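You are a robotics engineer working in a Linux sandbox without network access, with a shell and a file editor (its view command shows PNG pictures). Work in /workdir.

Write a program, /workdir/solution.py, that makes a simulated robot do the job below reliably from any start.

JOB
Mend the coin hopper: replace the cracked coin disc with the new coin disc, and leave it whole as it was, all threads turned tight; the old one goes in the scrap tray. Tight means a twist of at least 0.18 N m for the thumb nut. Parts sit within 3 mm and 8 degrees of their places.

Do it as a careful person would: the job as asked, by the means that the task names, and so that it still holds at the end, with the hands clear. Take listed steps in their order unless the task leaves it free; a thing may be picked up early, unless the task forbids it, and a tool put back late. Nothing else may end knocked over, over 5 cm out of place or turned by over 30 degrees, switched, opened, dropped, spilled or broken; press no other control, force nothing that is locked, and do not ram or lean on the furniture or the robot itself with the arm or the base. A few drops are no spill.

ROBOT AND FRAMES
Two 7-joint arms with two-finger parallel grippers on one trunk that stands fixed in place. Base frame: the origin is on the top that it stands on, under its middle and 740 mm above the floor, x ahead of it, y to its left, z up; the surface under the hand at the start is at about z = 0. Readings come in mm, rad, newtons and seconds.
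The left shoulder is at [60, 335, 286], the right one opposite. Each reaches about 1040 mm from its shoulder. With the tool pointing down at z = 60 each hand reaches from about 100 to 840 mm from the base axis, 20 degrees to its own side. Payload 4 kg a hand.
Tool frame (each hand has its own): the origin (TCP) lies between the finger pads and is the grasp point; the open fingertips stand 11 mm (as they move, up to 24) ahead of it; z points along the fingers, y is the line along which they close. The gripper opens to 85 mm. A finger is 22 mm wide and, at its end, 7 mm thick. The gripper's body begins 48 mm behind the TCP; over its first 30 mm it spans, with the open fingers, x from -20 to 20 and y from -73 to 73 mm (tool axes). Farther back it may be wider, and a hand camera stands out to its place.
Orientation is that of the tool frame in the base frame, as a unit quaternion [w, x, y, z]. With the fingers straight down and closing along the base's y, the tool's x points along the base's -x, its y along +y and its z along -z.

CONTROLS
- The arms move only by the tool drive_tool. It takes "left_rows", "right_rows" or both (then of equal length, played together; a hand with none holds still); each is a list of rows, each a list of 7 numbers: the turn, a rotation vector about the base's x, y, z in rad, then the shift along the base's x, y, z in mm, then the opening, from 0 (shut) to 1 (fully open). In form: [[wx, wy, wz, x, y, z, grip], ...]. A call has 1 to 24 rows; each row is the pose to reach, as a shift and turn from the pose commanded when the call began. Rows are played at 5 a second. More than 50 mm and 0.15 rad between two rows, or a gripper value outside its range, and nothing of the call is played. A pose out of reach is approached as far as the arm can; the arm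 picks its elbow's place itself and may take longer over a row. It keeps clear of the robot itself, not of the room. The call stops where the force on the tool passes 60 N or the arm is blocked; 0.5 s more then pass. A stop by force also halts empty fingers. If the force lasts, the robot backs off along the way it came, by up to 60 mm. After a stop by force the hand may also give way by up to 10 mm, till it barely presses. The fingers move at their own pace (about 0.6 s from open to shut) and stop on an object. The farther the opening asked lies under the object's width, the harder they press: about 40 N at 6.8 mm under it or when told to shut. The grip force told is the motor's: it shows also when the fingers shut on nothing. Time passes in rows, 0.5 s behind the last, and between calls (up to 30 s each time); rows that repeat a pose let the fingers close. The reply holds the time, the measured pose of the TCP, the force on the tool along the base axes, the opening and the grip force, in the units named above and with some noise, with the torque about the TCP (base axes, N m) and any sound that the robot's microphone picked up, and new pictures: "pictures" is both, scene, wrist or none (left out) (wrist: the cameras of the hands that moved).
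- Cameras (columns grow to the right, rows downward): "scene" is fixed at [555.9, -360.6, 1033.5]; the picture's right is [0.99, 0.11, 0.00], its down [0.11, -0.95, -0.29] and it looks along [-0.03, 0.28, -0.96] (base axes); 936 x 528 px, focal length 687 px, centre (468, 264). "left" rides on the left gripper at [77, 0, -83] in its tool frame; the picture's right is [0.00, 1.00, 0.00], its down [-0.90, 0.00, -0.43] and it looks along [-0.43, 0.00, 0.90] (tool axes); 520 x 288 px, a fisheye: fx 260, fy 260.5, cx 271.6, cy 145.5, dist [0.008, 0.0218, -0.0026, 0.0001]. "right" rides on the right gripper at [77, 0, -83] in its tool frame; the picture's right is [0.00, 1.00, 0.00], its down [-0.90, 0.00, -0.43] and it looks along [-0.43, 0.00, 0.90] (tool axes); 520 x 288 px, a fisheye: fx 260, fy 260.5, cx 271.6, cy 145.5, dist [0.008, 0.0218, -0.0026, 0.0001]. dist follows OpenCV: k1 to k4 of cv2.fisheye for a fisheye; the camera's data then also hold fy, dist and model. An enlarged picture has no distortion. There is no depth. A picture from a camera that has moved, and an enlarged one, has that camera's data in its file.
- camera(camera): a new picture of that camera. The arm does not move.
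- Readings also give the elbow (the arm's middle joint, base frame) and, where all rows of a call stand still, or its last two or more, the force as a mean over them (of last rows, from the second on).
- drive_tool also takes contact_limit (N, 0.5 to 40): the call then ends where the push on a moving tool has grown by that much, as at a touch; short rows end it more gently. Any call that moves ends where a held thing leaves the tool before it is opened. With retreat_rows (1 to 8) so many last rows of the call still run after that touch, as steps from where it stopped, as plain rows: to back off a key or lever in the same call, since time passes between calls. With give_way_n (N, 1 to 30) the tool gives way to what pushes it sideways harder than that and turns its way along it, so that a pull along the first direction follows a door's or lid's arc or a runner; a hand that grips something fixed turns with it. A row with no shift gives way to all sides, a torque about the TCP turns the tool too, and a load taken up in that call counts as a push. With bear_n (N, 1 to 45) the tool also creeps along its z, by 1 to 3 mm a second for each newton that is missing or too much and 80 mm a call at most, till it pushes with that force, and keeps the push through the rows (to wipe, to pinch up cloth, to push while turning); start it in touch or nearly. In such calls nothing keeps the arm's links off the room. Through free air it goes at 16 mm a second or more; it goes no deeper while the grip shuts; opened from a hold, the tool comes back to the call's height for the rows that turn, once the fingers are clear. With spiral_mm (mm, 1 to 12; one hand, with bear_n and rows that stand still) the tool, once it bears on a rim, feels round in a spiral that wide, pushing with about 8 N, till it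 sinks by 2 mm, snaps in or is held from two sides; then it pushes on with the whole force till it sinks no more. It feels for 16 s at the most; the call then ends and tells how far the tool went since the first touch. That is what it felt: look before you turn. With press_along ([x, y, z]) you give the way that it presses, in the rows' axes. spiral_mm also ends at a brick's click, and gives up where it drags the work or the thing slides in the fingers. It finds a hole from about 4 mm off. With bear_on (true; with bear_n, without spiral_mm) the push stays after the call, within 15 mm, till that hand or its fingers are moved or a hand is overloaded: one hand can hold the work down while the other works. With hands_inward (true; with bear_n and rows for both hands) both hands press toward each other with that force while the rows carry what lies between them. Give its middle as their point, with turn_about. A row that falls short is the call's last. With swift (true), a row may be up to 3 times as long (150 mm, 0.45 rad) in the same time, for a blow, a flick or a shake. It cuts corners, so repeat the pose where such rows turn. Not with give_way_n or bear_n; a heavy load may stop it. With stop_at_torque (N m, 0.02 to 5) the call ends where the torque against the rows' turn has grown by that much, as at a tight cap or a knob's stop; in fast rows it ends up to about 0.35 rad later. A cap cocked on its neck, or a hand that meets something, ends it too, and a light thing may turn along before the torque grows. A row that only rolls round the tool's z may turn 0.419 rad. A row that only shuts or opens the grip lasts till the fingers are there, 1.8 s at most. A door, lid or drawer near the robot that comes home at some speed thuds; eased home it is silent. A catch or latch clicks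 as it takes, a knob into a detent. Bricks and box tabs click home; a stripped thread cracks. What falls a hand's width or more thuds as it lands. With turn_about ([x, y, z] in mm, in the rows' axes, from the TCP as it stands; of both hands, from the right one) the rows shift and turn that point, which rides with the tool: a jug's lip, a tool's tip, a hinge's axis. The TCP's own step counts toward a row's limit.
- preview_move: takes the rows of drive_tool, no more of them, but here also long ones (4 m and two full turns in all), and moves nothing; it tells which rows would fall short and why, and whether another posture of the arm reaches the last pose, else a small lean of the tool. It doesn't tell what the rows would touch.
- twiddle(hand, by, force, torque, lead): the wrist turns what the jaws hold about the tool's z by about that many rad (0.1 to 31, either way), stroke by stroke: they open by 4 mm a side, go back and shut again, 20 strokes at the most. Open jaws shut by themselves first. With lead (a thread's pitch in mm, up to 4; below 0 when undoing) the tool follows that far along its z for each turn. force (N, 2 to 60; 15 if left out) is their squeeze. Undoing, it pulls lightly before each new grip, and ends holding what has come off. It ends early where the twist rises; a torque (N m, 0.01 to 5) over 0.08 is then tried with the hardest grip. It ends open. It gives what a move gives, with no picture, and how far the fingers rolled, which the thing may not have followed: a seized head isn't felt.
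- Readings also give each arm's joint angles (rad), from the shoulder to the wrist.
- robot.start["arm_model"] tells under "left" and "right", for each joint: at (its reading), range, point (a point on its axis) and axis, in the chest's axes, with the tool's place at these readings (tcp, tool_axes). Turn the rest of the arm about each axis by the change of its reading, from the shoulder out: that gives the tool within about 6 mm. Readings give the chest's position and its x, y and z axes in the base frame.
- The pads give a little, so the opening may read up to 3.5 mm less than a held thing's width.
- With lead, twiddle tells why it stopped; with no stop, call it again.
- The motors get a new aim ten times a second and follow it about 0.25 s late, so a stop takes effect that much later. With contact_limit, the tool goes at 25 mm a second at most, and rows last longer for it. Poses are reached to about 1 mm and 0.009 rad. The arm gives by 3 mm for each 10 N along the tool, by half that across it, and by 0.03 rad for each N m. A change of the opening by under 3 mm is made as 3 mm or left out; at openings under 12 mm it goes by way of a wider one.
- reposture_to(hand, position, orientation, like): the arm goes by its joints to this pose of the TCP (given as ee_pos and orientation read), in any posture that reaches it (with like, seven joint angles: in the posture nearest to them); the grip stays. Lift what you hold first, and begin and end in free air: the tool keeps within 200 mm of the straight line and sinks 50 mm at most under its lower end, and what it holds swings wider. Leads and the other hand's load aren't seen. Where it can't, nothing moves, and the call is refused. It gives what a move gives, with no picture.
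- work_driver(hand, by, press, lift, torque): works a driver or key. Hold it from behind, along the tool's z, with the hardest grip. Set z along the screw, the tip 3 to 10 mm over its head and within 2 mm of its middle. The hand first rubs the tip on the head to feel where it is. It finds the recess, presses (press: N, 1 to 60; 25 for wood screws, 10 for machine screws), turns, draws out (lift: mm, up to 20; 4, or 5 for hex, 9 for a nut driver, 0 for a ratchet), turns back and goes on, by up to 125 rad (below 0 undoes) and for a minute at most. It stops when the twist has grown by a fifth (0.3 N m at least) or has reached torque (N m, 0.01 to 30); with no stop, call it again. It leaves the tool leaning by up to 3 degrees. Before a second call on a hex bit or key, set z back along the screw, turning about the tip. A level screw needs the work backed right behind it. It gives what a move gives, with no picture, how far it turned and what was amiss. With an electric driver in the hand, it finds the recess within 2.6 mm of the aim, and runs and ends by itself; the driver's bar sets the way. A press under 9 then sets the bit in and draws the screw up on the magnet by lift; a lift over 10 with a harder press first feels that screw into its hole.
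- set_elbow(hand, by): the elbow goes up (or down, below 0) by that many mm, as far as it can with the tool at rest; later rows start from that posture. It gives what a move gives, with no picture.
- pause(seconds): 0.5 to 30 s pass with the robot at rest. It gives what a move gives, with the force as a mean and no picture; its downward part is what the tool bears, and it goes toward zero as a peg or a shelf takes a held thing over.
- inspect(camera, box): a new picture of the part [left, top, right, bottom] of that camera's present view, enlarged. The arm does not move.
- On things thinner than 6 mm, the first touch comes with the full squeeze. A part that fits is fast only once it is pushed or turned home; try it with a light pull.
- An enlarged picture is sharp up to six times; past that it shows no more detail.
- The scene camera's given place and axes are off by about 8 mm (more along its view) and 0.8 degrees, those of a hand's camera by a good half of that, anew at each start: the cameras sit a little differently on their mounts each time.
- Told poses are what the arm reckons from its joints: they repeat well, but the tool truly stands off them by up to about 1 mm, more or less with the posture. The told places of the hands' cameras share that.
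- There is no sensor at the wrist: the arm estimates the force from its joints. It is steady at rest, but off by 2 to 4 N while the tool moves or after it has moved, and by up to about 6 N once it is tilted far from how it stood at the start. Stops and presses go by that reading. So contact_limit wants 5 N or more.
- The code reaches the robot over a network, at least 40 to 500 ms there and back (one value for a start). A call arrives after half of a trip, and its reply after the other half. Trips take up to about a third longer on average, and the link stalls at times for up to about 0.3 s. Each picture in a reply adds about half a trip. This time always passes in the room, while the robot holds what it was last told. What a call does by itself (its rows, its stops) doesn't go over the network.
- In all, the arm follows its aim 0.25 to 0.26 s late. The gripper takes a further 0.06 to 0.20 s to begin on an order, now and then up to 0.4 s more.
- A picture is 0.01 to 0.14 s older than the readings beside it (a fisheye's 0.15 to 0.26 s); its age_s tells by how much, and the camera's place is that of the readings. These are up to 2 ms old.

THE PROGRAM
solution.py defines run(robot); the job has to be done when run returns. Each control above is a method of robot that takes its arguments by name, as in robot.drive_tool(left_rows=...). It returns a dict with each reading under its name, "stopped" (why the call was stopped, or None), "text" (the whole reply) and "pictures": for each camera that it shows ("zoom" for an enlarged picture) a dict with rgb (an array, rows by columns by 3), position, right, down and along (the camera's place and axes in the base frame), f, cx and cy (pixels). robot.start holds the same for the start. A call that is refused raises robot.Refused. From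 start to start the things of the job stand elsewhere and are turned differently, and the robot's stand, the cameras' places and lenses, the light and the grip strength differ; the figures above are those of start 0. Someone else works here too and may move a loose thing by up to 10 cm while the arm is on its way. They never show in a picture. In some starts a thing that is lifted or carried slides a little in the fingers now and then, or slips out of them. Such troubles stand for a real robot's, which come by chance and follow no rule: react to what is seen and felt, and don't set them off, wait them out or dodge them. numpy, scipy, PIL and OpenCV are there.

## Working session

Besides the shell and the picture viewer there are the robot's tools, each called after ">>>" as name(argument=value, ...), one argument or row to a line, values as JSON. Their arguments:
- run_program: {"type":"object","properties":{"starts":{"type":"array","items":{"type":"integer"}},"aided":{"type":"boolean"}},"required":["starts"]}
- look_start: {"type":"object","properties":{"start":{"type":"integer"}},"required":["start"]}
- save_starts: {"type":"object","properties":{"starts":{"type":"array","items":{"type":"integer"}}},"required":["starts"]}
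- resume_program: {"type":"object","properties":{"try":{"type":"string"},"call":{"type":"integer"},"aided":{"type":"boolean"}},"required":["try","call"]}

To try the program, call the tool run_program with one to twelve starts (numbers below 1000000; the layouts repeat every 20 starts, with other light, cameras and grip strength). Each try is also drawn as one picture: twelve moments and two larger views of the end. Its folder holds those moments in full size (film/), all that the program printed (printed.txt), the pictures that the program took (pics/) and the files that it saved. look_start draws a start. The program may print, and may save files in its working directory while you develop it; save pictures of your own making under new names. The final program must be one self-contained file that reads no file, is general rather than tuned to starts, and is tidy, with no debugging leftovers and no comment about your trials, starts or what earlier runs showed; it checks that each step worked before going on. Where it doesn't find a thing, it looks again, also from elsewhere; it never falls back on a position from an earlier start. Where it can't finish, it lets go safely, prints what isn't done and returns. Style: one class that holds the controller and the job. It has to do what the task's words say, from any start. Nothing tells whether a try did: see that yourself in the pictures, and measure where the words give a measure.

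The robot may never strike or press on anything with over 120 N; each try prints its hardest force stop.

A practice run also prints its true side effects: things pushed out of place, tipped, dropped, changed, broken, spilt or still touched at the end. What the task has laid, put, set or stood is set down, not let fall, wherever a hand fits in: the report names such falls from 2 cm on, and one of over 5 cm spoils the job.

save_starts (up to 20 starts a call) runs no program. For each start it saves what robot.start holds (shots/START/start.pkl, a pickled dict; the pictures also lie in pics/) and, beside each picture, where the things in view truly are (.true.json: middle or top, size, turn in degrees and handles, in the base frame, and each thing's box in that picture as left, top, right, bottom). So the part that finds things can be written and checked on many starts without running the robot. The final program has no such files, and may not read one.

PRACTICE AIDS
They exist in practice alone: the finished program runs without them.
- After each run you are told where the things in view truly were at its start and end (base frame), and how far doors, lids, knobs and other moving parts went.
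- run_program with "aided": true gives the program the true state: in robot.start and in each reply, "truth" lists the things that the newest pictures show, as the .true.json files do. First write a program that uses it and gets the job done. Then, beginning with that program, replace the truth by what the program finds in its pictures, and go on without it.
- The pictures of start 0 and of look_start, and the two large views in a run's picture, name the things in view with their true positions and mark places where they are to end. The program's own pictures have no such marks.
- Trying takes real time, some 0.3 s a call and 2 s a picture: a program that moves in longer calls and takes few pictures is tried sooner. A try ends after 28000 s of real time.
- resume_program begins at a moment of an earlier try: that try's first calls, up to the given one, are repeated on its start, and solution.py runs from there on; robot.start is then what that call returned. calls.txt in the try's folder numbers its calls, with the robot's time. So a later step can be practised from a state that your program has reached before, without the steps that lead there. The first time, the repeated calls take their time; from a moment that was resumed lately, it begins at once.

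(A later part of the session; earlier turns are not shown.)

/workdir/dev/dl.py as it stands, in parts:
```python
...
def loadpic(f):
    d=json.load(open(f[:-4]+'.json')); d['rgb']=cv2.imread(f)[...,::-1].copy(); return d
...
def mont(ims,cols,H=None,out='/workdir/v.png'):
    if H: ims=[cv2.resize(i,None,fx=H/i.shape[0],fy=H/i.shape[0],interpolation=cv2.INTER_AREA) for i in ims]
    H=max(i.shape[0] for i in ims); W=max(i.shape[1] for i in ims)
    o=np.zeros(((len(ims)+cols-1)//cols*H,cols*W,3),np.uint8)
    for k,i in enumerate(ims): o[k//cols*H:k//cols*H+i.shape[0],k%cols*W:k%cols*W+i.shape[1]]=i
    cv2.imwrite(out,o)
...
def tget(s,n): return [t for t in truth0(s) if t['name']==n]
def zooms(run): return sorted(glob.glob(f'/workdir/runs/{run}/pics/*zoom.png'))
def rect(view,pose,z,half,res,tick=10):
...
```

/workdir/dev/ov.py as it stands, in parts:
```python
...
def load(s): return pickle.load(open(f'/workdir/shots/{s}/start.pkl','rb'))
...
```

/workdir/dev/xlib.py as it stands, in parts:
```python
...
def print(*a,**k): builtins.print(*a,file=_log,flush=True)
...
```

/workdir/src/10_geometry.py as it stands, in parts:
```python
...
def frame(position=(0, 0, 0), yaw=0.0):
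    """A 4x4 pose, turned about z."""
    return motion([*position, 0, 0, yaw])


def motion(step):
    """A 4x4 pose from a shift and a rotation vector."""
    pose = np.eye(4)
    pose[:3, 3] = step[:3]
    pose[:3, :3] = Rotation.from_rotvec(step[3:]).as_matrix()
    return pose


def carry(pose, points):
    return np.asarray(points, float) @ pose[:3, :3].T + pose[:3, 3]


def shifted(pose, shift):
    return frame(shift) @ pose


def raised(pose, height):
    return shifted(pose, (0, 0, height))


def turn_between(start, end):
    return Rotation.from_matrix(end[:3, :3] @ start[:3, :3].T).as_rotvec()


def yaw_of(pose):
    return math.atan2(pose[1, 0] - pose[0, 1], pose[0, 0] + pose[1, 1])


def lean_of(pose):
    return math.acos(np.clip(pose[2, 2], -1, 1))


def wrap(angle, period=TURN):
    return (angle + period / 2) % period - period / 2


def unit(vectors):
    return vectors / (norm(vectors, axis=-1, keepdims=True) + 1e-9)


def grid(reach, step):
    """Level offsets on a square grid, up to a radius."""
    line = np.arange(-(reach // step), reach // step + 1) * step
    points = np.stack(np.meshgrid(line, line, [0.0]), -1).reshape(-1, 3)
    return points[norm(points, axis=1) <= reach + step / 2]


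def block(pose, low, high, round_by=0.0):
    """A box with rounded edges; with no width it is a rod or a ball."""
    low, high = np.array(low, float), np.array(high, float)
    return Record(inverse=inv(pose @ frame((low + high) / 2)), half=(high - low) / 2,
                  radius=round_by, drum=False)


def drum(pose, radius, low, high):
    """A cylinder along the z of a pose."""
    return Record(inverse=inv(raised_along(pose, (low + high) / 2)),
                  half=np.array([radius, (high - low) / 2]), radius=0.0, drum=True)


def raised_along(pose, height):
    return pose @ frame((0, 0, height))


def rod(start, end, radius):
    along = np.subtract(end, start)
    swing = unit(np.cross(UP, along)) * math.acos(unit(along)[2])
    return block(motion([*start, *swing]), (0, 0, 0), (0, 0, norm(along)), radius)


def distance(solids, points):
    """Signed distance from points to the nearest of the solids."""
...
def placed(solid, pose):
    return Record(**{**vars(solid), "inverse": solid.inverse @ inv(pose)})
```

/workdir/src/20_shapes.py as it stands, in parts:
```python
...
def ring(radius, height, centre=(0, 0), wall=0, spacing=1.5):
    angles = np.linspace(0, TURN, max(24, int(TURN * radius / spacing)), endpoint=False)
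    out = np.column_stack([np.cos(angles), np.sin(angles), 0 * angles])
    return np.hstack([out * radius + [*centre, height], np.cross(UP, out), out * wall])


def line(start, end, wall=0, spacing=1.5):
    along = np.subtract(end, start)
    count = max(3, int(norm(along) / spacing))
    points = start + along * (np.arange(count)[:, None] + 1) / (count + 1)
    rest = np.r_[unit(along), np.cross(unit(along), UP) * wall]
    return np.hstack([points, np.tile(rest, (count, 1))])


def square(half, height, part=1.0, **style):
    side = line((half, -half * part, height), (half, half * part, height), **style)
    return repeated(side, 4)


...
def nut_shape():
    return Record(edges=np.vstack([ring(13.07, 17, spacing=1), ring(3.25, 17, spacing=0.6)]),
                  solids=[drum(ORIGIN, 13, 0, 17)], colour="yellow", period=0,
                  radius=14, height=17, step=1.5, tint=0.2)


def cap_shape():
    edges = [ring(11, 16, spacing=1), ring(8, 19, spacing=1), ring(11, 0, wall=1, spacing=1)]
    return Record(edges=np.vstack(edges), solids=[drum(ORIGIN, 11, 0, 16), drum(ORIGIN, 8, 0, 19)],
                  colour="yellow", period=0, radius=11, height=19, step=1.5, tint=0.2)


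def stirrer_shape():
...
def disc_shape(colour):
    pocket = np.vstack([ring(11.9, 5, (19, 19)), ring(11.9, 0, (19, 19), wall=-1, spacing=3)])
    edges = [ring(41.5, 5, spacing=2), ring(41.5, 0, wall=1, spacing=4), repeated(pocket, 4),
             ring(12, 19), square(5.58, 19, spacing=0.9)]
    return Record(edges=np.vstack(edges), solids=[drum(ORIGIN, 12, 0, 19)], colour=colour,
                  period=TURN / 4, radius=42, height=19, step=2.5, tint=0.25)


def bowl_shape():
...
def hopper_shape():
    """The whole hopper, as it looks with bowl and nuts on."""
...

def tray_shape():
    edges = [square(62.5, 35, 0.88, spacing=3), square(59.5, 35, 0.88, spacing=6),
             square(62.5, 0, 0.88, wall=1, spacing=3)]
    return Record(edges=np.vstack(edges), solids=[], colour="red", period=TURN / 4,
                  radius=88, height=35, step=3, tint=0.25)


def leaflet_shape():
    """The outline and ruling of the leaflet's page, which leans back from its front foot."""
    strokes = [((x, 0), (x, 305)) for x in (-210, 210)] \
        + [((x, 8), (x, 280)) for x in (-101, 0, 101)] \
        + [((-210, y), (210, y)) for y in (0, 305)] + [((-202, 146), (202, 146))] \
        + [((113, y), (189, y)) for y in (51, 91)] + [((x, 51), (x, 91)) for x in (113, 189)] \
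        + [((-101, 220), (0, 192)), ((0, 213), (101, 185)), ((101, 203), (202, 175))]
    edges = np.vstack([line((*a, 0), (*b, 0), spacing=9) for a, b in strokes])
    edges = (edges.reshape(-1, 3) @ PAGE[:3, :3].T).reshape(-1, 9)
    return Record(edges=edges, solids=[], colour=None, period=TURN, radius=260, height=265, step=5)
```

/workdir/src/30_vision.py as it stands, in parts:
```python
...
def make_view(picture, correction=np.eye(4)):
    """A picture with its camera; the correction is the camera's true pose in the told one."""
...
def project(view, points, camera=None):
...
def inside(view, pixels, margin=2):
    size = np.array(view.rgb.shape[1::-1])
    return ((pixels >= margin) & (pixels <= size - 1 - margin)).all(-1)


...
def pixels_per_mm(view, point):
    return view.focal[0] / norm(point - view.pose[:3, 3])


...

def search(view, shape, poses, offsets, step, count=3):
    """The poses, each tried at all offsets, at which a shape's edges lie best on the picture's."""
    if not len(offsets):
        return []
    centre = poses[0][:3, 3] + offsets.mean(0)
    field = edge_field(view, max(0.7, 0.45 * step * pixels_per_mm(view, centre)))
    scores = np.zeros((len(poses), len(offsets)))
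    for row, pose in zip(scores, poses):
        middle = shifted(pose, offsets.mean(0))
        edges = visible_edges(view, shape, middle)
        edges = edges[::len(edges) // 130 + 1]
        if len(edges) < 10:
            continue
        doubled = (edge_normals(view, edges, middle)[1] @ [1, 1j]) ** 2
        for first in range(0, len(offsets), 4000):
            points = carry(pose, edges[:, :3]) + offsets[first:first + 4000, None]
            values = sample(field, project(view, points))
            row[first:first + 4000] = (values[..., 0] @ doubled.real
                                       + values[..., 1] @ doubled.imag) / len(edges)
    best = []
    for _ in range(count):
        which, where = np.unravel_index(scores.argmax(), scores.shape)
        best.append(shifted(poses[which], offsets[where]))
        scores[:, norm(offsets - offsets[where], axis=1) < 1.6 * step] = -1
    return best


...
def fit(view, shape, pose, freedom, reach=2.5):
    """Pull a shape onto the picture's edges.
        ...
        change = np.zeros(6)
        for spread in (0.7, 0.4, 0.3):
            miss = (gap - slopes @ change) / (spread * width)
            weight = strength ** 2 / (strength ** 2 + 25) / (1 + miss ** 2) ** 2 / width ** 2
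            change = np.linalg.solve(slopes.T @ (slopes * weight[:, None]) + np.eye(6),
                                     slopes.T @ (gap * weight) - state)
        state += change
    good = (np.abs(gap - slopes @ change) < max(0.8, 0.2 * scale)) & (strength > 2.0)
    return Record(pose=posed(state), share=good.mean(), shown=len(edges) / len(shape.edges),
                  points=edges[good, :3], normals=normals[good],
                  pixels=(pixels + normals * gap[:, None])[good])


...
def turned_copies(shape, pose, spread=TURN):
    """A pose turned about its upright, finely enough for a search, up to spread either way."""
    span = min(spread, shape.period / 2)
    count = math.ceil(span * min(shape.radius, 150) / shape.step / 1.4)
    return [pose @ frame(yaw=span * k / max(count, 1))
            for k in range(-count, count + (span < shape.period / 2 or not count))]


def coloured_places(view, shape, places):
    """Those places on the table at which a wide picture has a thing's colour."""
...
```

View /workdir/v.png

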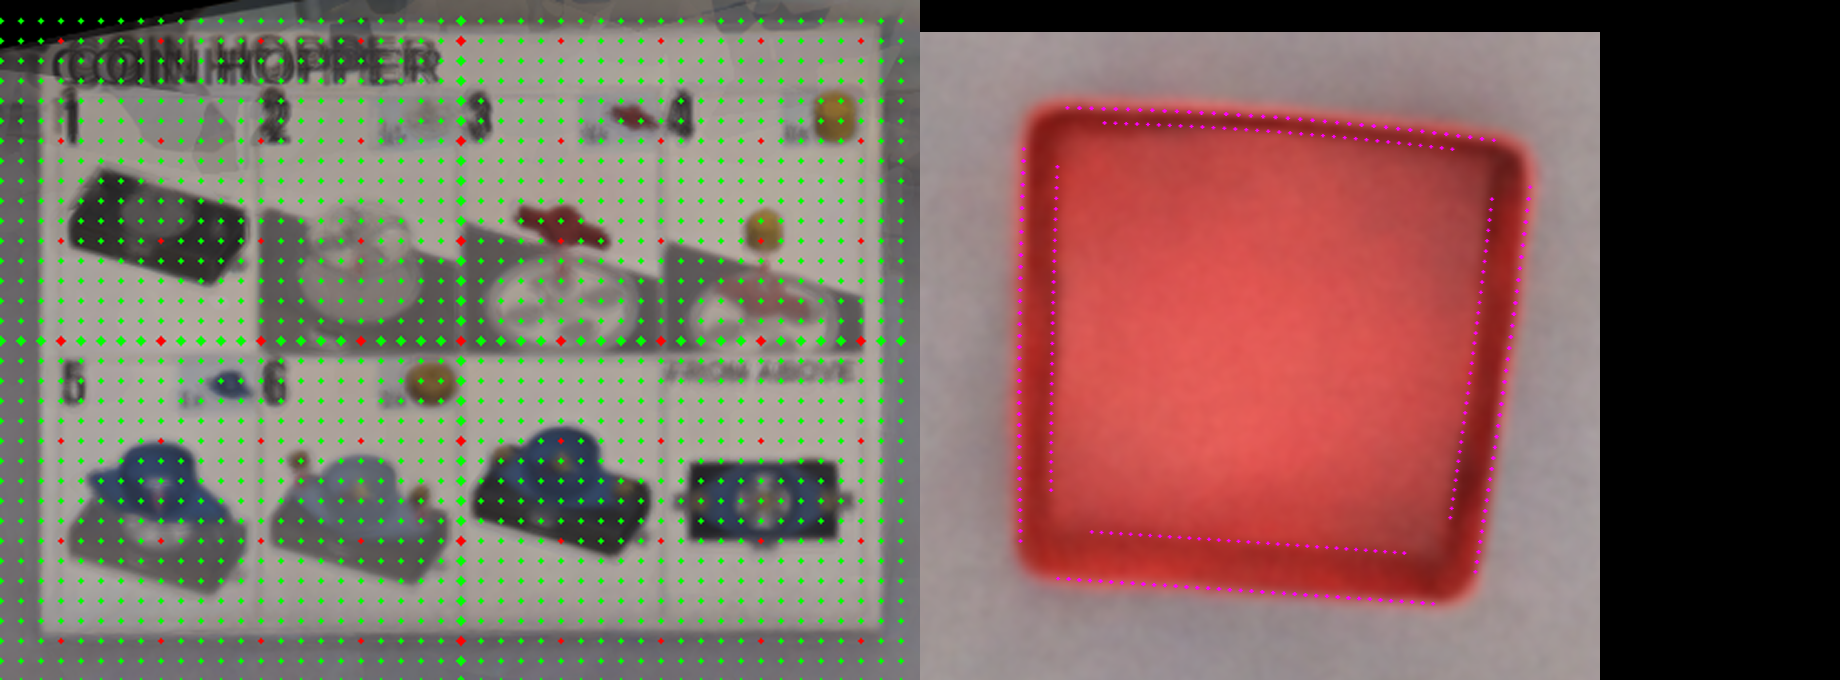

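```bash
cd /workdir && python3 - <<'E'
p='src/20_shapes.py'; s=open(p).read()
a=s.index('def tray_shape'); 
s=s[:a]+'''def tray_shape():
    edges = [square(62.5, 34, 0.88, spacing=3), square(62.5, 0, 0.88, wall=1, spacing=3)]
    return Record(edges=np.vstack(edges), solids=[], colour="red", period=TURN / 4,
                  radius=88, height=35, step=3, tint=0.25)


def leaflet_shape():
    """The outline and ruling of the leaflet's page, which leans back from its front foot."""
    strokes = [((x, 0), (x, 304)) for x in (-210, 210)] \\
        + [((x, 8), (x, 277)) for x in (-101, 0, 101)] \\
        + [((-210, y), (210, y)) for y in (0, 304)] + [((-202, 143.5), (202, 143.5))] \\
        + [((113, y), (188, y)) for y in (50.5, 89.7)] \\
        + [((x, 50), (x, 90)) for x in (113.3, 188.3)] \\
        + [((-101, 218), (0, 189)), ((0, 210), (101, 181.5)), ((101, 200.5), (202, 172))]
    edges = np.vstack([line((*a, 0), (*b, 0), spacing=9) for a, b in strokes])
    edges = (edges.reshape(-1, 3) @ PAGE[:3, :3].T).reshape(-1, 9)
    return Record(edges=edges, solids=[], colour=None, period=TURN, radius=260, height=265, step=5)
'''
open(p,'w').write(s)
p='src/30_vision.py'; s=open(p).read()
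s=s.replace('''shown=len(edges) / len(shape.edges),
                  points=edges[good, :3], normals=normals[good],
                  pixels=(pixels + normals * gap[:, None])[good])''','''shown=len(edges) / len(shape.edges),
                  points=edges[good, :3])''')
s+='''

def solve_hand_eye(sightings, guess, shape):
    """The camera's true pose in its told one, and the pose of a thing seen from several sides.

    Each sighting is a told camera pose and the pose of the thing in that camera's axes.
    """
    middle = frame((0, 0, 0.75 * shape.height))
    lean_error = max(0.0015, 0.15 / shape.radius)

    def thing(values):
        return frame((*(guess[:2, 3] + values[6:8]), guess[2, 3]), yaw_of(guess) + values[8])

    def misses(values):
        rows = [values[:3] / 5, values[3:6] / 0.008]
        for told, relative in sightings:
            seen, wanted = told @ motion(values[:6]) @ relative @ middle, thing(values) @ middle
            rows += [(seen - wanted)[:3, 3] / 0.25, turn_between(wanted, seen) / lean_error]
        return np.concatenate(rows)

    result = least_squares(misses, np.zeros(9), x_scale=[1] * 3 + [0.01] * 3 + [1, 1, 0.01])
    return motion(result.x[:6]), thing(result.x), np.abs(result.fun[6:]).max()
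'''
open(p,'w').write(s)
E
cat > dev/t7.py <<'E'
exec(open('/workdir/dev/dims.py').read())
sh=hopper_shape(); ds=disc_shape('white')
for s in (20,21,22,24,25,30,31,32,34,36,37):
    H=np.array(tget(s,'hopper bowl')[0]['centre']); H[2]=0; z=zooms(f'012_start{s}')
    st=pickle.load(open(f'/workdir/shots/{s%20}/start.pkl','rb'))
    C=I; G=frame(H+[10,-15,0],.02); S=[]; sr=[]
    for k,f in enumerate(z[:4]):
        v=make_view(loadpic(f),C)
        c=search(v,sh,[raised(p,dz) for p in turned_copies(sh,G,.05) for dz in (-6,0,6)],grid(45 if k==0 else 14,2),2)
        r=max([fit(v,sh,p,[5,5,5,.02,.02,.05]) for p in c],key=lambda r:r.share); sr.append(r.share)
        S.append((v.told,inv(v.pose)@r.pose)); C,G,bad=solve_hand_eye(S,G,sh)
    M=np.eye(4); M[:3,:3]=Rotation.from_matrix(np.column_stack([[0,1,0],[-.9021,0,-.4314],[-.4314,0,.9021]])).as_matrix(); M[:3,3]=[77,0,-83]
    o=f'{s} sh {np.round(sr,2)} C {C[:3,3]} {np.degrees(Rotation.from_matrix(C[:3,:3]).as_rotvec())} H {(G[:3,3]-H)[:2]} {math.degrees(yaw_of(G)):.2f} bad {bad:.1f}'
    ps=[]
    for f,zz in ((z[4],None),(z[5],31)):
        v=make_view(loadpic(f),C); tool=v.told@inv(M); c=tool[:3,3].copy(); c[2]=0 if zz is None else c[2]-zz
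        r=max([fit(v,ds,p,[3,3,3,.02,.02,.1]) for p in search(v,ds,turned_copies(ds,frame(c)),grid(10,1.5),1.5)],key=lambda r:r.share)
        o+=f' | {r.share:.2f} {(inv(tool)@r.pose)[:3,3] if zz else r.pose[2,3].round(2)} lean {math.degrees(lean_of(r.pose)):.2f}'
    print(o)
E
python3 dev/t7.py
```

```text
20 sh [0.91 0.93 0.92 0.95] C [-0.73 -0.63  6.14] [-0.12 -0.35  0.11] H [0.22 0.11] -0.01 bad 1.3 | 0.94 -0.83 lean 0.06 | 0.69 [-1.32 -0.46 31.2 ] lean 0.08
21 sh [0.95 0.95 0.93 0.95] C [1.09 0.47 7.22] [0.22 0.23 0.08] H [0.19 0.71] -0.07 bad 1.8 | 0.95 -0.62 lean 0.19 | 0.66 [-2.46 -0.47 31.57] lean 0.22
22 sh [0.92 0.94 0.94 0.92] C [-4.04 -1.81  2.94] [-0.13  0.05 -0.12] H [-0.07 -0.41] -0.16 bad 0.8 | 0.95 -0.54 lean 0.19 | 0.74 [-1.15 -0.47 31.29] lean 0.13
24 sh [0.96 0.93 0.94 0.93] C [ 1.39  7.74 -2.87] [0.01 0.12 0.1 ] H [0.84 0.42] 0.11 bad 2.0 | 0.94 -0.28 lean 0.09 | 0.73 [-1.25 -0.6  30.73] lean 0.04
25 sh [0.89 0.92 0.9  0.92] C [ 1.    1.91 -0.29] [-0.22  0.19  0.47] H [ 0.34 -0.51] -0.01 bad 1.1 | 0.94 -0.56 lean 0.10 | 0.72 [-0.65 -0.59 30.76] lean 0.16
30 sh [0.94 0.95 0.93 0.95] C [-4.39 -2.99  1.41] [ 0.04 -0.35  0.51] H [-0.01  0.11] -0.05 bad 0.7 | 0.95 -0.04 lean 0.02 | 0.73 [-2.03 -0.52 31.01] lean 0.03
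31 sh [0.94 0.93 0.93 0.95] C [ 2.58 -0.5  -8.87] [ 0.05 -0.08  0.38] H [ 0.04 -0.05] 0.15 bad 1.0 | 0.96 -0.55 lean 0.21 | 0.70 [-0.96 -0.68 30.57] lean 0.13
32 sh [0.93 0.93 0.91 0.9 ] C [-1.54  4.45 -3.11] [0.46 0.36 0.01] H [-0.28 -0.01] 0.09 bad 1.8 | 0.91 -0.68 lean 0.20 | 0.71 [-1.51 -0.56 31.01] lean 0.17
34 sh [0.96 0.95 0.95 0.97] C [4.41 1.49 2.15] [ 0.18 -0.73  0.23] H [ 0.16 -0.83] -0.20 bad 1.7 | 0.95 -0.62 lean 0.13 | 0.76 [-0.51 -0.48 31.65] lean 0.06
36 sh [0.93 0.94 0.91 0.91] C [-0.35 -2.97  0.36] [0.21 0.24 0.26] H [ 0.17 -0.79] -0.06 bad 1.1 | 0.95 -0.33 lean 0.14 | 0.70 [-0.44 -0.39 30.58] lean 0.13
37 sh [0.96 0.94 0.94 0.94] C [-3.2   2.55  1.63] [ 0.11 -0.39 -0.05] H [0.13 0.8 ] 0.17 bad 1.3 | 0.94 -0.48 lean 0.25 | 0.71 [-1.51 -0.63 30.81] lean 0.13
```

```bash
cd /workdir && grep -ho "stop .*" runs/01[012]*/printed.txt runs/012*/log.txt runs/00[89]*/printed.txt | sed 's/[0-9.]\+/N/g' | sort | uniq -c | sort -rn | head; grep -h "heard" runs/0*/printed.txt | head -4; cat > dev/t8.py <<'E'
exec(open('/workdir/dev/dims.py').read())
ims=[]
for s in (8,13,15,17,3,19):
    v=make_view(loadpic(f'/workdir/shots/{s}/pics/000_scene.png')); b=tget(s,'hopper bowl')[0]; H=frame([*b['centre'][:2],0],math.radians(b['yaw']))
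    ims.append(rect(v,H,0,(750,550),2.6,tick=100))
mont(ims,3)
# mast: intersect the planes through picture lines with y=0
for s,pts in ((7,[(352,335),(160,440)]),(13,[(330,302),(20,282)]),(15,[(660,385),(920,345)]),(8,[(170,168),(20,98)])):
    v=make_view(loadpic(f'/workdir/shots/{s}/pics/000_scene.png'))
    for u in pts:
        d=v.pose[:3,:3]@np.r_[(np.array(u)-v.centre)/v.focal,1]; c=v.pose[:3,3]; print(s,(c-d*c[1]/d[1]).round())
M=[]
for s in range(20):
    d=pickle.load(open(f'/workdir/shots/{s}/start.pkl','rb'))
    for h in ('left','right'):
        q=d[h+'_orientation']; T=np.eye(4); T[:3,:3]=Rotation.from_quat([*q[1:],q[0]]).as_matrix(); T[:3,3]=d[h+'_ee_pos']
        m=inv(T)@make_view(d['pictures'][h]).told; M.append(np.r_[m[:3,3],np.degrees(Rotation.from_matrix(m[:3,:3]).as_rotvec())])
print(np.mean(M,0),np.std(M,0),q)
E
python3 dev/t8.py
```

```text
    380 stop 
     40 stop None
     39 stop stopped in row N (right hand): the force on the tool changed
     10 stop stopped in row N (right hand): the force on the tool changed by as much as was asked; the commanded pose now lies on the row's line, as far along as the tool got
      2 stop stopped in row N (right hand): the force on the tool change
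      1 stop stopped in row N (right hand): the torque grew by the amoun
       ['heard: pop']
       ['heard: snap']
7 [  1.   0. 382.]
7 [-127.    0.  704.]
13 [-40.   0. 251.]
13 [-158.    0.  702.]
15 [-48.   0. 249.]
15 [-141.    0.  615.]
8 [-48.   0. 147.]
8 [-98.   0. 395.]
[ 77.03   0.28 -82.63 -19.98 -19.98  88.38] [0.74 0.21 0.17 0.07 0.07 0.07] [0.0, 0.0, 1.0, 0.0]
```

View /workdir/v.png

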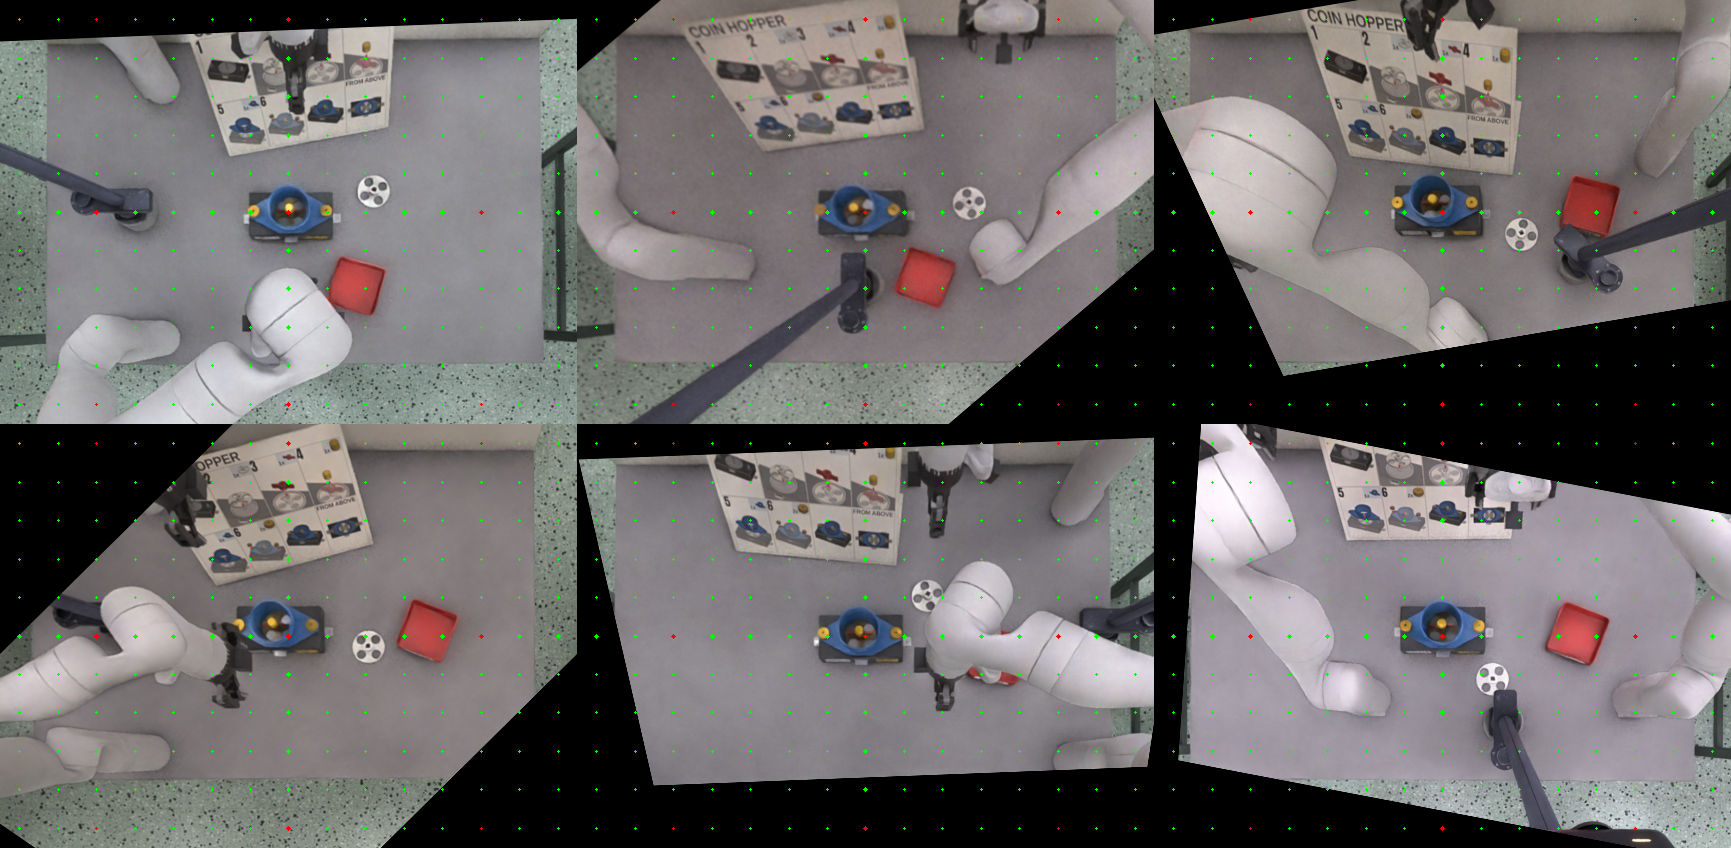

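```bash
cd /workdir && cat > src/00_head.py <<'E'
"""Mend the coin hopper: replace its cracked coin disc and put it together again.

Things are found by fitting models of their edges to pictures. One arm does all work on the
hopper, after calibrating its hand camera there; the other is parked, and helps only with a disc
or tray that the first can't reach. Lengths are in mm, angles in rad and poses are 4x4 matrices.

A step that goes amiss raises InterruptedError and is tried again once the hand is free and every
part is accounted for. RuntimeError ends the job.
"""
import math
from types import SimpleNamespace as Record

import cv2
import numpy as np
from numpy.linalg import inv, norm
from scipy.optimize import least_squares
from scipy.spatial.transform import Rotation

TURN = 2 * math.pi
UP = np.array([0.0, 0.0, 1.0])
ORIGIN = np.eye(4)

# The hopper's x runs through both studs, its y towards the leaflet and the wall behind it.
STUD = 88
SEAT = {"disc": 46, "stirrer": 65, "cap": 80, "bowl": 54, "nut": 58}
PIN_TOP, STUD_TOP, TRAY_FLOOR = 92, 70, 4
PITCH, THREAD_TURNS, TIGHT = 1.0, 6, 0.18
BENCH = np.array([[-630, -380], [630, 450]])
PAGE_LEAN = math.radians(60)

# The arms.
SHOULDER = {"left": (60, 335, 286), "right": (60, -335, 286)}
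UPPER_ARM, FOREARM, HAND = 421, 314, 310
FINGERTIP, FULL_OPENING = 24, 85
DOWN = np.diag([1.0, -1.0, -1.0, 1.0])
HOVER = 45
TILTS = np.radians([0, 12, -12, 22, -22, 31, -31, 40, -40])

# How far a fit may shift and turn a thing: lying on a level top, or seen with a rough camera.
LYING = (4, 4, 0.001, 1e-5, 1e-5, 0.1)
LOOSE = (4, 4, 4, 0.02, 0.02, 0.1)
E
python3 - <<'E'
p='/workdir/src/20_shapes.py'; s=open(p).read()
s=s.replace("(edges.reshape(-1, 3) @ PAGE[:3, :3].T)","carry(motion([0, 0, 0, PAGE_LEAN, 0, 0]), edges.reshape(-1, 3))")
s+='''

def make_things():
    """The things of the job.

    bulk is the room that one takes. The rest tells how it is gripped: the height of the
    fingertips over its underside, the jaws' opening round it and on it, and their turns about it.
    """
    all_round = np.arange(24) * TURN / 24

    def thing(name, kind, shape, bulk, tips=0, opening=0, width=0, spins=all_round, aside=0):
        return Record(name=name, kind=kind, shape=shape, bulk=bulk, tips=tips, opening=opening,
                      width=width, spins=spins, aside=aside, pose=None, seat=None, seated=False,
                      seen_by=None)

    def nut(name):
        return thing(name, "nut", nut_shape(), [drum(ORIGIN, 14, 0, 17)], 9.5, 35, 27)

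    def disc(name, colour):
        bulk = [drum(ORIGIN, 42, 0, 5), drum(ORIGIN, 12, 0, 19)]
        return thing(name, "disc", disc_shape(colour), bulk, 7.5, 36, 24)

    stirrer = stirrer_shape()
    page = motion([0, 0, 0, PAGE_LEAN, 0, 0])
    return Record(
        hopper=thing("hopper", "hopper", hopper_shape(),
                     [block(ORIGIN, (-108, -58, 0), (108, 58, 55)),
                      block(ORIGIN, (-125, -70, 0), (125, 70, 25)),
                      drum(ORIGIN, 7, 0, PIN_TOP)]
                     + [drum(frame((x, 0, 0)), 3, 0, STUD_TOP) for x in (-STUD, STUD)]),
        leaflet=thing("leaflet", "leaflet", leaflet_shape(),
                      [block(page, (-212, 0, -4), (212, 307, 2)),
                       block(ORIGIN, (-212, 0, 0), (212, 195, 3))]),
        tray=thing("scrap tray", "tray", tray_shape(),
                   [block(frame(yaw=yaw), (59, -63, 0), (63, 63, 35))
                    for yaw in np.arange(4) * TURN / 4]),
        new=disc("new coin disc", "white"), old=disc("cracked coin disc", "tan"),
        stirrer=thing("stirrer", "stirrer", stirrer, stirrer.solids, 3, 36, 24, (0, TURN / 2)),
        cap=thing("spindle cap", "cap", cap_shape(), [drum(ORIGIN, 11, 0, 19)], 3, 35, 22),
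        bowl=thing("bowl", "bowl", bowl_shape(),
                   [drum(ORIGIN, 51, 0, 54), block(ORIGIN, (-102, -16, 0), (102, 16, 4)),
                    block(ORIGIN, (-72, -40, 0), (72, 40, 4))], 37, 22, 5, (0, TURN / 2), 48.6),
        first_nut=nut("first thumb nut"), second_nut=nut("second thumb nut"))


def grip_on(part, spin, tilt, side):
    """A tool pose in a part's axes; tilted, the pads' lower corners take the grip."""
    tips = part.tips + 11 * abs(math.sin(tilt))
    return frame((0, 0, tips), spin) @ DOWN @ frame((9.5 * math.sin(tilt), side * part.aside, 0)) \\
        @ motion([0, 0, 0, 0, tilt, 0]) @ frame((0, 0, -FINGERTIP))


def outline(part):
    """Points round a part, in its own axes."""
    if part.kind == "bowl":
        ears = [(x, y, 0) for x in (-102, 102) for y in (-11, 11)] \\
            + [(x, y, 0) for x in (-66, 66) for y in (-31, 0, 31)]
        return np.vstack([ring(51, 0, spacing=20)[::2, :3], ring(51, 54, spacing=20)[::2, :3], ears])
    if part.kind == "stirrer":
        return np.vstack([ring(12, 0)[::6, :3], [(x, 0, 2) for x in (-31, -20, 20, 31)]])
    points = ring(part.shape.radius, 0, spacing=20)[::2, :3]
    return np.vstack([points, points[::2] / 2, [(0, 0, 0)]])
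'''
open(p,'w').write(s)
p='/workdir/src/10_geometry.py'; s=open(p).read()
s=s.replace('''def drum(pose, radius, low, high):
    """A cylinder along the z of a pose."""
    return Record(inverse=inv(raised_along(pose, (low + high) / 2)),''','''def drum(pose, radius, low, high):
    """A cylinder along the z of a pose."""
    return Record(inverse=inv(pose @ frame((0, 0, (low + high) / 2))),''').replace('''def raised_along(pose, height):
    return pose @ frame((0, 0, height))


''','')
s=s.replace('''def yaw_of(pose):''','''def gap(first, second):
    return norm(first[:3, 3] - second[:3, 3])


def yaw_of(pose):''')
open(p,'w').write(s)
E
cat > src/40_arm.py <<'E'


# ---------------------------------------------------------------- the arm's build
# A hand's coordinates are the bearing and distance of the TCP from the shoulder, its height, the
# roll of the tool (zero with the hand camera outward) and the tool's lean about its x and y.

def poses_at(arm, coordinates):
    bearing, radius, height, roll = coordinates[:, :4].T
    poses = np.tile(ORIGIN, (len(coordinates), 1, 1))
    poses[:, :3, :3] = (Rotation.from_rotvec(np.outer(bearing + roll, UP))
                        * Rotation.from_rotvec(np.c_[coordinates[:, 4:], 0 * roll])).as_matrix()
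    poses[:, :3, 3] = np.c_[arm.shoulder[0] + radius * np.cos(bearing),
                            arm.shoulder[1] + radius * np.sin(bearing), height]
    return poses @ DOWN


def coordinates_of(arm, poses):
    out = poses[:, :3, 3] - arm.shoulder
    bearing = np.arctan2(out[:, 1], out[:, 0])
    axes = poses @ DOWN
    yaw = np.arctan2(axes[:, 1, 0] - axes[:, 0, 1], axes[:, 0, 0] + axes[:, 1, 1])
    lean = (Rotation.from_rotvec(np.outer(-yaw, UP))
            * Rotation.from_matrix(axes[:, :3, :3])).as_rotvec()
    return np.c_[bearing, np.hypot(out[:, 0], out[:, 1]), poses[:, 2, 3], wrap(yaw - bearing),
                 lean[:, :2]]


def upright_poses(arm, points, rolls):
    """Poses with the fingers straight down: every point at every roll."""
    coordinates = coordinates_of(arm, np.array([frame(point) @ DOWN for point in points]))
    coordinates = np.repeat(coordinates, len(rolls), axis=0)
    coordinates[:, 3] = np.tile(rolls, len(points))
    return poses_at(arm, coordinates)


def elbow_circle(arm, poses):
    """The wrist, and the circle on which the elbow may lie: its middle, upward and side radius."""
    wrist = poses[:, :3, 3] - HAND * poses[:, :3, 2]
    span = np.clip(norm(wrist - arm.shoulder, axis=1, keepdims=True), 150, UPPER_ARM + FOREARM - 1)
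    axis = unit(wrist - arm.shoulder)
    along = (UPPER_ARM ** 2 - FOREARM ** 2 + span ** 2) / (2 * span)
    upward = unit(UP - axis * axis[:, 2:]) * np.sqrt(UPPER_ARM ** 2 - along ** 2)
    return wrist, arm.shoulder + axis * along, upward, np.cross(axis, upward)


def reach_left(arm, poses):
    """How far poses lie within the reach of the arm with its elbow up; joint angles count as mm."""
    wrist, middle, upward, _ = elbow_circle(arm, poses)
    span = norm(wrist - arm.shoulder, axis=1)
    forearm, tool = unit(wrist - middle - upward), poses[:, :3, 2]
    hinge = unit(np.cross(forearm, tool))
    bend = np.arccos(np.clip((forearm * tool).sum(1), -1, 1))
    twist = (hinge * unit(np.cross(middle + upward - arm.shoulder, forearm))).sum(1)
    roll = np.arccos(np.clip(-(hinge * poses[:, :3, 1]).sum(1), -1, 1))
    bearing = np.abs(np.arctan2(*(wrist - arm.shoulder)[:, 1::-1].T))
    return np.min([span - 252, 730 - span, 200 * (2.0 - bend), 200 * (bend - 0.2),
                   200 * (twist - 0.3), 100 * (2.95 - roll), 200 * (2.4 - bearing)], axis=0)


def hand_balls(opening):
    """Balls that fill the hand, as rows of a middle in the tool's axes and a radius."""
    half, tip = opening / 2, fingertip(opening)
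    sides = [(0, half + 3, tip - 9, 9), (0, half + 7, tip - 27, 12), (0, half + 17, tip - 47, 18),
             (0, 50, -58, 25), (55, 24, -152, 28)]
    middle = [(86, 0, -96, 23), (60, 0, -118, 18), (-38, 0, -110, 26), (0, 0, -85, 42)] \
        + [(0, 0, z, 47) for z in (-130, -190, -250, -310)]
    return np.vstack([np.repeat(sides, 2, axis=0) * np.tile([[1, 1, 1, 1], [1, -1, 1, 1]], (5, 1)),
                      middle])


def fingertip(opening):
    return np.interp(opening, [36, 60, FULL_OPENING], [FINGERTIP, 20, 11])


def body_balls(arm, poses, opening, swings, load=()):
    """Balls that fill the hand, what it carries and the arm, with the elbow swung sideways."""
    local = np.vstack([hand_balls(opening), *[np.r_[point, 0] for point in load]])
    middles = [local[:, :3] @ poses[:, :3, :3].transpose(0, 2, 1) + poses[:, None, :3, 3]]
    wrist, middle, upward, sideways = elbow_circle(arm, poses)
    for swing in swings:
        elbow = middle + upward * math.cos(swing) + sideways * math.sin(swing)
        middles += [(elbow + (end - elbow) * share)[:, None]
                    for end, shares in ((wrist, (0, 0.25, 0.5, 0.75)), (arm.shoulder, (0.2, 0.4)))
                    for share in shares]
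    return np.concatenate(middles, axis=1), np.r_[local[:, 3], [48] * 6 * len(swings)]


def finger_blocks(tool, width):
    """The fingers, as they cover things from the hand camera."""
    half, tip = width / 2, fingertip(width)
    return [block(side, low, high) for side in (tool, tool @ frame(yaw=TURN / 2))
            for low, high in (((-11.5, half, tip - 38), (11.5, half + 8, tip + 0.5)),
                              ((-14, half + 3, -60), (14, half + 30, tip - 9)))]


def trunk_solids():
    """The camera mast between the arms, and the columns that the arms stand on."""
    return [drum(ORIGIN, 50, 0, 55), block(ORIGIN, (-115, -28, 50), (73, 28, 112)),
            rod((-20, 0, 110), (-200, 0, 930), 20), rod((-170, -90, 930), (-170, 90, 930), 70)] \
        + [rod((x, y, 0), (x, y, z), 50) for x, y, z in SHOULDER.values()]


def between(start, end, shares):
    """Poses on the straight way from one pose to another."""
    shift, turn = (end - start)[:3, 3], turn_between(start, end)
    turned = [motion([0, 0, 0, *turn * share]) @ start for share in shares]
    for pose, share in zip(turned, shares):
        pose[:3, 3] = start[:3, 3] + shift * share
    return turned


def leg_poses(arm, start, end):
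    """Poses at a row's spacing on the way between two sets of hand coordinates."""
    change = np.abs(end - start)
    length = math.hypot(change[0] * max(start[1], end[1]), *change[1:3])
    turn = abs((end - start)[[0, 3]].sum()) + norm(change[4:])
    count = math.ceil(max(length / 42, turn / 0.13, change[3] / 0.2))
    return poses_at(arm, np.linspace(start, end, max(count, 1) + 1)[1:])
E
cat > src/50_job.py <<'E'


class HopperRepair:
    """Holds the controller, what is known of the bench, and the steps of the job."""

    def __init__(self, robot):
        self.robot = robot
        self.things = make_things()
        self.trunk = trunk_solids()
        self.cameras = {name: Record(lens=make_view(picture), correction=ORIGIN)
                        for name, picture in robot.start["pictures"].items()}
        self.arms = {name: Record(name=name, shoulder=np.array(place, float), held=None, hold=None,
                                  opening=FULL_OPENING, calibrated=False)
                     for name, place in SHOULDER.items()}
        self.read(robot.start)
        for arm in self.arms.values():
            arm.mount = inv(arm.pose) @ self.cameras[arm.name].lens.told
        self.main = None
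        self.scene_sighting = None

    # ------------------------------------------------------------ the job

    def run(self):
        things = self.things
        nuts = (things.first_nut, things.second_nut)
        steps = [("find the hopper", self.survey), ("calibrate the hand camera", self.prepare),
                 ("find the new disc and the tray", self.find_spares)]
        steps += [(f"take off the {part.name}", self.take_off, part)
                  for part in (*nuts, things.bowl, things.cap, things.stirrer)]
        steps += [("lay the cracked disc in the scrap tray", self.scrap_old_disc)]
        steps += [(f"fit the {part.name}", self.put_on, part)
                  for part in (things.new, things.stirrer, things.cap, things.bowl, *nuts)]
        steps += [("clear the hands", self.withdraw)]
        for index, (title, step, *arguments) in enumerate(steps):
            try:
                self.attempt(title, step, arguments)
            except (RuntimeError, self.robot.Refused) as trouble:
                self.let_go()
                print(f"Stopped: {trouble}. Not done:", "; ".join(s[0] for s in steps[index:]))
                return
        print("The hopper is mended.")

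    def attempt(self, title, step, arguments):
        for number in range(7):
            try:
                if number:
                    self.recover()
                step(*arguments)
                print(f"Done: {title}.")
                return
            except InterruptedError as trouble:
                print(f"Trouble: {trouble}.")
        raise RuntimeError(f"too many tries to {title}")

    def survey(self):
        """Find the hopper and the leaflet, which also tells on which side the wall is."""
        hopper, leaflet = self.things.hopper, self.things.leaflet
        for roll in (None, 2.4, 0.8, -0.8, -2.4):
            for arm in self.arms.values() if roll else ():
                self.draw_in(arm, roll)
            for camera in ("scene", *self.arms):
                view = self.picture(camera)
                if hopper.pose is None:
                    self.spot(hopper, camera, view, grid(600, 3) + (400, 0, 0))
                if hopper.pose is not None and self.spot_leaflet(camera, view):
                    if carry(inv(hopper.pose), leaflet.pose[:3, 3])[1] < 0:
                        hopper.pose = hopper.pose @ frame(yaw=TURN / 2)
                    self.note_seats()
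                    return
        raise RuntimeError("the hopper or its leaflet can't be found")

    def note_seats(self):
        things = self.things
        offsets = {things.first_nut.name: STUD, things.second_nut.name: -STUD}
        for part in self.parts():
            part.seat = things.hopper.pose @ frame((offsets.get(part.name, 0), 0, SEAT[part.kind]))
            if part is not things.new:
                part.pose, part.seated = part.seat, True

    def prepare(self):
        """Choose the arm for the hopper, and set the cameras right by what it measures there."""
        things = self.things
        if self.main is None:
            view = self.picture("scene")
            for thing in (things.new, things.tray):
                self.spot(thing, "scene", view, self.bench_places(thing))
            self.main = min(self.arms.values(), key=self.unfitness)
        before = things.hopper.pose
        self.park(self.other(self.main))
        self.calibrate(self.main, things.hopper)
        self.note_seats()
        if things.hopper.seen_by == "scene":
            slip, scene = things.hopper.pose @ inv(before), self.cameras["scene"]
            scene.correction = inv(scene.lens.told) @ slip @ scene.lens.told @ scene.correction
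            for thing in (things.leaflet, things.new, things.tray):
                if thing.seen_by == "scene":
                    thing.pose = slip @ thing.pose

    def unfitness(self, arm):
        """How badly an arm is placed for the whole job."""
        things = self.things
        cost = sum(self.stroke_plan(arm, nut)[1] for nut in (things.first_nut, things.second_nut))
        for thing, penalty in ((things.new, 8), (things.tray, 4)):
            if thing.pose is not None:
                poses = upright_poses(arm, [thing.pose[:3, 3] + 80 * UP], np.arange(-2.4, 2.5, 0.8))
                cost += min(penalty, self.costs(arm, poses).min())
        return cost

    def find_spares(self):
        for thing in (self.things.new, self.things.tray):
            if thing.pose is None:
                self.find(thing)

    def take_off(self, part):
        if part.seated:
            if part.kind == "nut":
                self.unscrew(part)
            else:
                self.take(part, [self.main])
            self.set_aside(self.main, self.main)

    def scrap_old_disc(self):
        old, tray = self.things.old, self.things.tray
        while not self.lies_in_tray(old):
            arms = [self.main] if old.seated else self.arms.values()
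            arm = self.take(old, arms, TILTS, self.tray_places())
            if arm is None and not old.seated:
                raise RuntimeError("the scrap tray is out of reach")
            if arm is None:
                self.set_aside(self.take(old, [self.main]), self.other(self.main))
                continue
            self.bring_over(arm, self.tray_places(), 45)
            before = tray.pose
            if not self.measure(tray, arm.name, 30):
                self.set_aside(arm, arm)
                self.find(tray)
                continue
            if gap(before, tray.pose) > 12:
                self.bring_over(arm, self.tray_places(), 45)
            self.set_down(arm, self.best_place(arm, self.tray_places()))

    def tray_places(self):
        return [self.things.tray.pose @ frame(shift + TRAY_FLOOR * UP, yaw)
                for shift in grid(8, 8) for yaw in np.arange(18) * TURN / 18]

    def lies_in_tray(self, part):
        place = carry(inv(self.things.tray.pose), part.pose[:3, 3])
        return not part.seated and np.abs(place[:2]).max() < 25

    def put_on(self, part):
        arm = self.main
        seats = [part.seat @ frame(yaw=k * TURN / 4) for k in range(4 if part.kind == "disc" else 1)]
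        while not part.seated:
            if self.take(part, [arm], (0,), [] if part.kind == "nut" else seats) is None:
                fetcher = self.take(part, self.arms.values(), TILTS)
                if fetcher is None:
                    raise RuntimeError(f"the {part.name} is out of reach")
                self.set_aside(fetcher, arm)
            elif part.kind == "nut":
                self.start_nut(part)
            else:
                self.slide_on(part, seats)
        if part.kind == "nut":
            self.tighten(part)
        self.check_seated(part)

    def withdraw(self):
        self.park(self.main)

    # ------------------------------------------------------------ fitting parts

    def slide_on(self, part, seats):
        """Lower a held part over the spindle or the studs till it sits."""
        arm = self.main
        entry = self.entry_height(part)
        seat = self.bring_over(arm, seats, entry + 12)
        self.check_hold(arm, 0.2)
        self.enter(arm, seat, entry)
        if part.kind == "cap":
            self.snap_home(arm, seat)
        part.seated = True
        self.release(arm)

    def entry_height(self, part):
        """How far over its seat a part is free of what it sits on."""
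        top = {"nut": STUD_TOP, "bowl": SEAT["cap"] + 19}.get(part.kind, PIN_TOP)
        return top - SEAT[part.kind]

    def enter(self, arm, seat, entry):
        """Lower the held part onto its seat; where it hangs up, feel round for the way in."""
        goal = seat @ inv(arm.hold)
        first_touch = STUD_TOP - SEAT["bowl"] if arm.held.kind == "bowl" else entry
        self.settle(arm, raised(goal, entry + 4))
        self.settle(arm, raised(goal, first_touch + 4))
        slack = 3.5 if arm.held.kind == "cap" else 2
        for limit in (7, 12):
            self.slide(arm, raised(goal, -3), 4, contact_limit=limit)
            if (arm.pose - goal)[2, 3] < slack:
                return
        self.play(arm, [arm.pose] * 2, bear_n=10, spiral_mm=4, press_along=[0, 0, -1])
        if (arm.pose - goal)[2, 3] > slack:
            raise InterruptedError(f"the {arm.held.name} doesn't go down onto its seat")

    def snap_home(self, arm, seat):
        goal = seat @ inv(arm.hold)
        for force in (15, 27, 40, 40):
            reply = self.slide(arm, raised(goal, -3 - 0.35 * force), 2, contact_limit=force)
            if "snap" in reply["text"]:
                return
        raise InterruptedError("the cap doesn't snap home")

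    def check_seated(self, part):
        arm = self.main
        self.travel(arm, self.vantage(arm, part, 90) if gap(arm.pose, part.seat) > 170 else arm.pose)
        part.pose = part.seat
        if not self.measure(part, arm.name, 3, LOOSE):
            part.pose, part.seated = None, False
            raise InterruptedError(f"the {part.name} isn't seen on its seat")
        if gap(part.pose, part.seat) > 2.2 or lean_of(part.pose) > 0.07:
            part.seated = part.kind == "nut"
            raise InterruptedError(f"the {part.name} doesn't sit right")

    # ------------------------------------------------------------ the thumb nuts

    def stroke_plan(self, arm, nut):
        """How far the hand may roll either way on a nut, and the cost; rolling swings the elbow."""
        plans = []
        for half in (2.2, 1.6, 1.0):
            poses = upright_poses(arm, [nut.seat[:3, 3] + 36 * UP], np.linspace(-half, half, 13))
            swing = 0.25 + 0.35 * half
            cost = self.costs(arm, poses, nut.opening, (-swing, swing), skip=self.assembly()).max()
            plans.append((half, cost + 3 / half))
        return min(plans, key=lambda plan: plan[1])

    def grip_on_stud(self, nut, roll):
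        return upright_poses(self.main, [nut.pose[:3, 3] + (nut.tips + FINGERTIP) * UP], [roll])[0]

    def stroke(self, arm, angle, opening, sink=None):
        """Set the jaws, then roll about the upright; shut jaws follow the thread's lead."""
        arm.opening = opening
        count = math.ceil(abs(angle) / 0.4)
        rise = PITCH * angle / TURN if sink is None else -sink
        shares = [0, *np.arange(1, count + 1) / count, 1]
        return self.drive(arm, [[0, 0, angle * share, 0, 0, rise * share] for share in shares])

    def swing_back(self, arm, nut, roll):
        """Let go of a nut on its stud and roll the open hand round it."""
        self.stroke(arm, roll - self.coordinates(arm)[3], nut.opening, 0)
        self.settle(arm, self.grip_on_stud(nut, roll), 0.7)

    def holds_fast(self, arm):
        """Pull lightly at what the hand grips."""
        start = arm.pose
        pulled = self.slide(arm, raised(start, 7), 2.5, contact_limit=9)["stopped"]
        if pulled:
            self.slide(arm, start)
        return bool(pulled)

    def reach_for_nut(self, nut, roll):
        arm = self.main
        self.travel(arm, raised(self.grip_on_stud(nut, roll), HOVER), nut.opening)
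        if not self.measure(nut, arm.name, 4, LOOSE):
            raise InterruptedError(f"the {nut.name} isn't seen on its stud")
        nut.seat = frame((*nut.pose[:2, 3], SEAT["nut"]))
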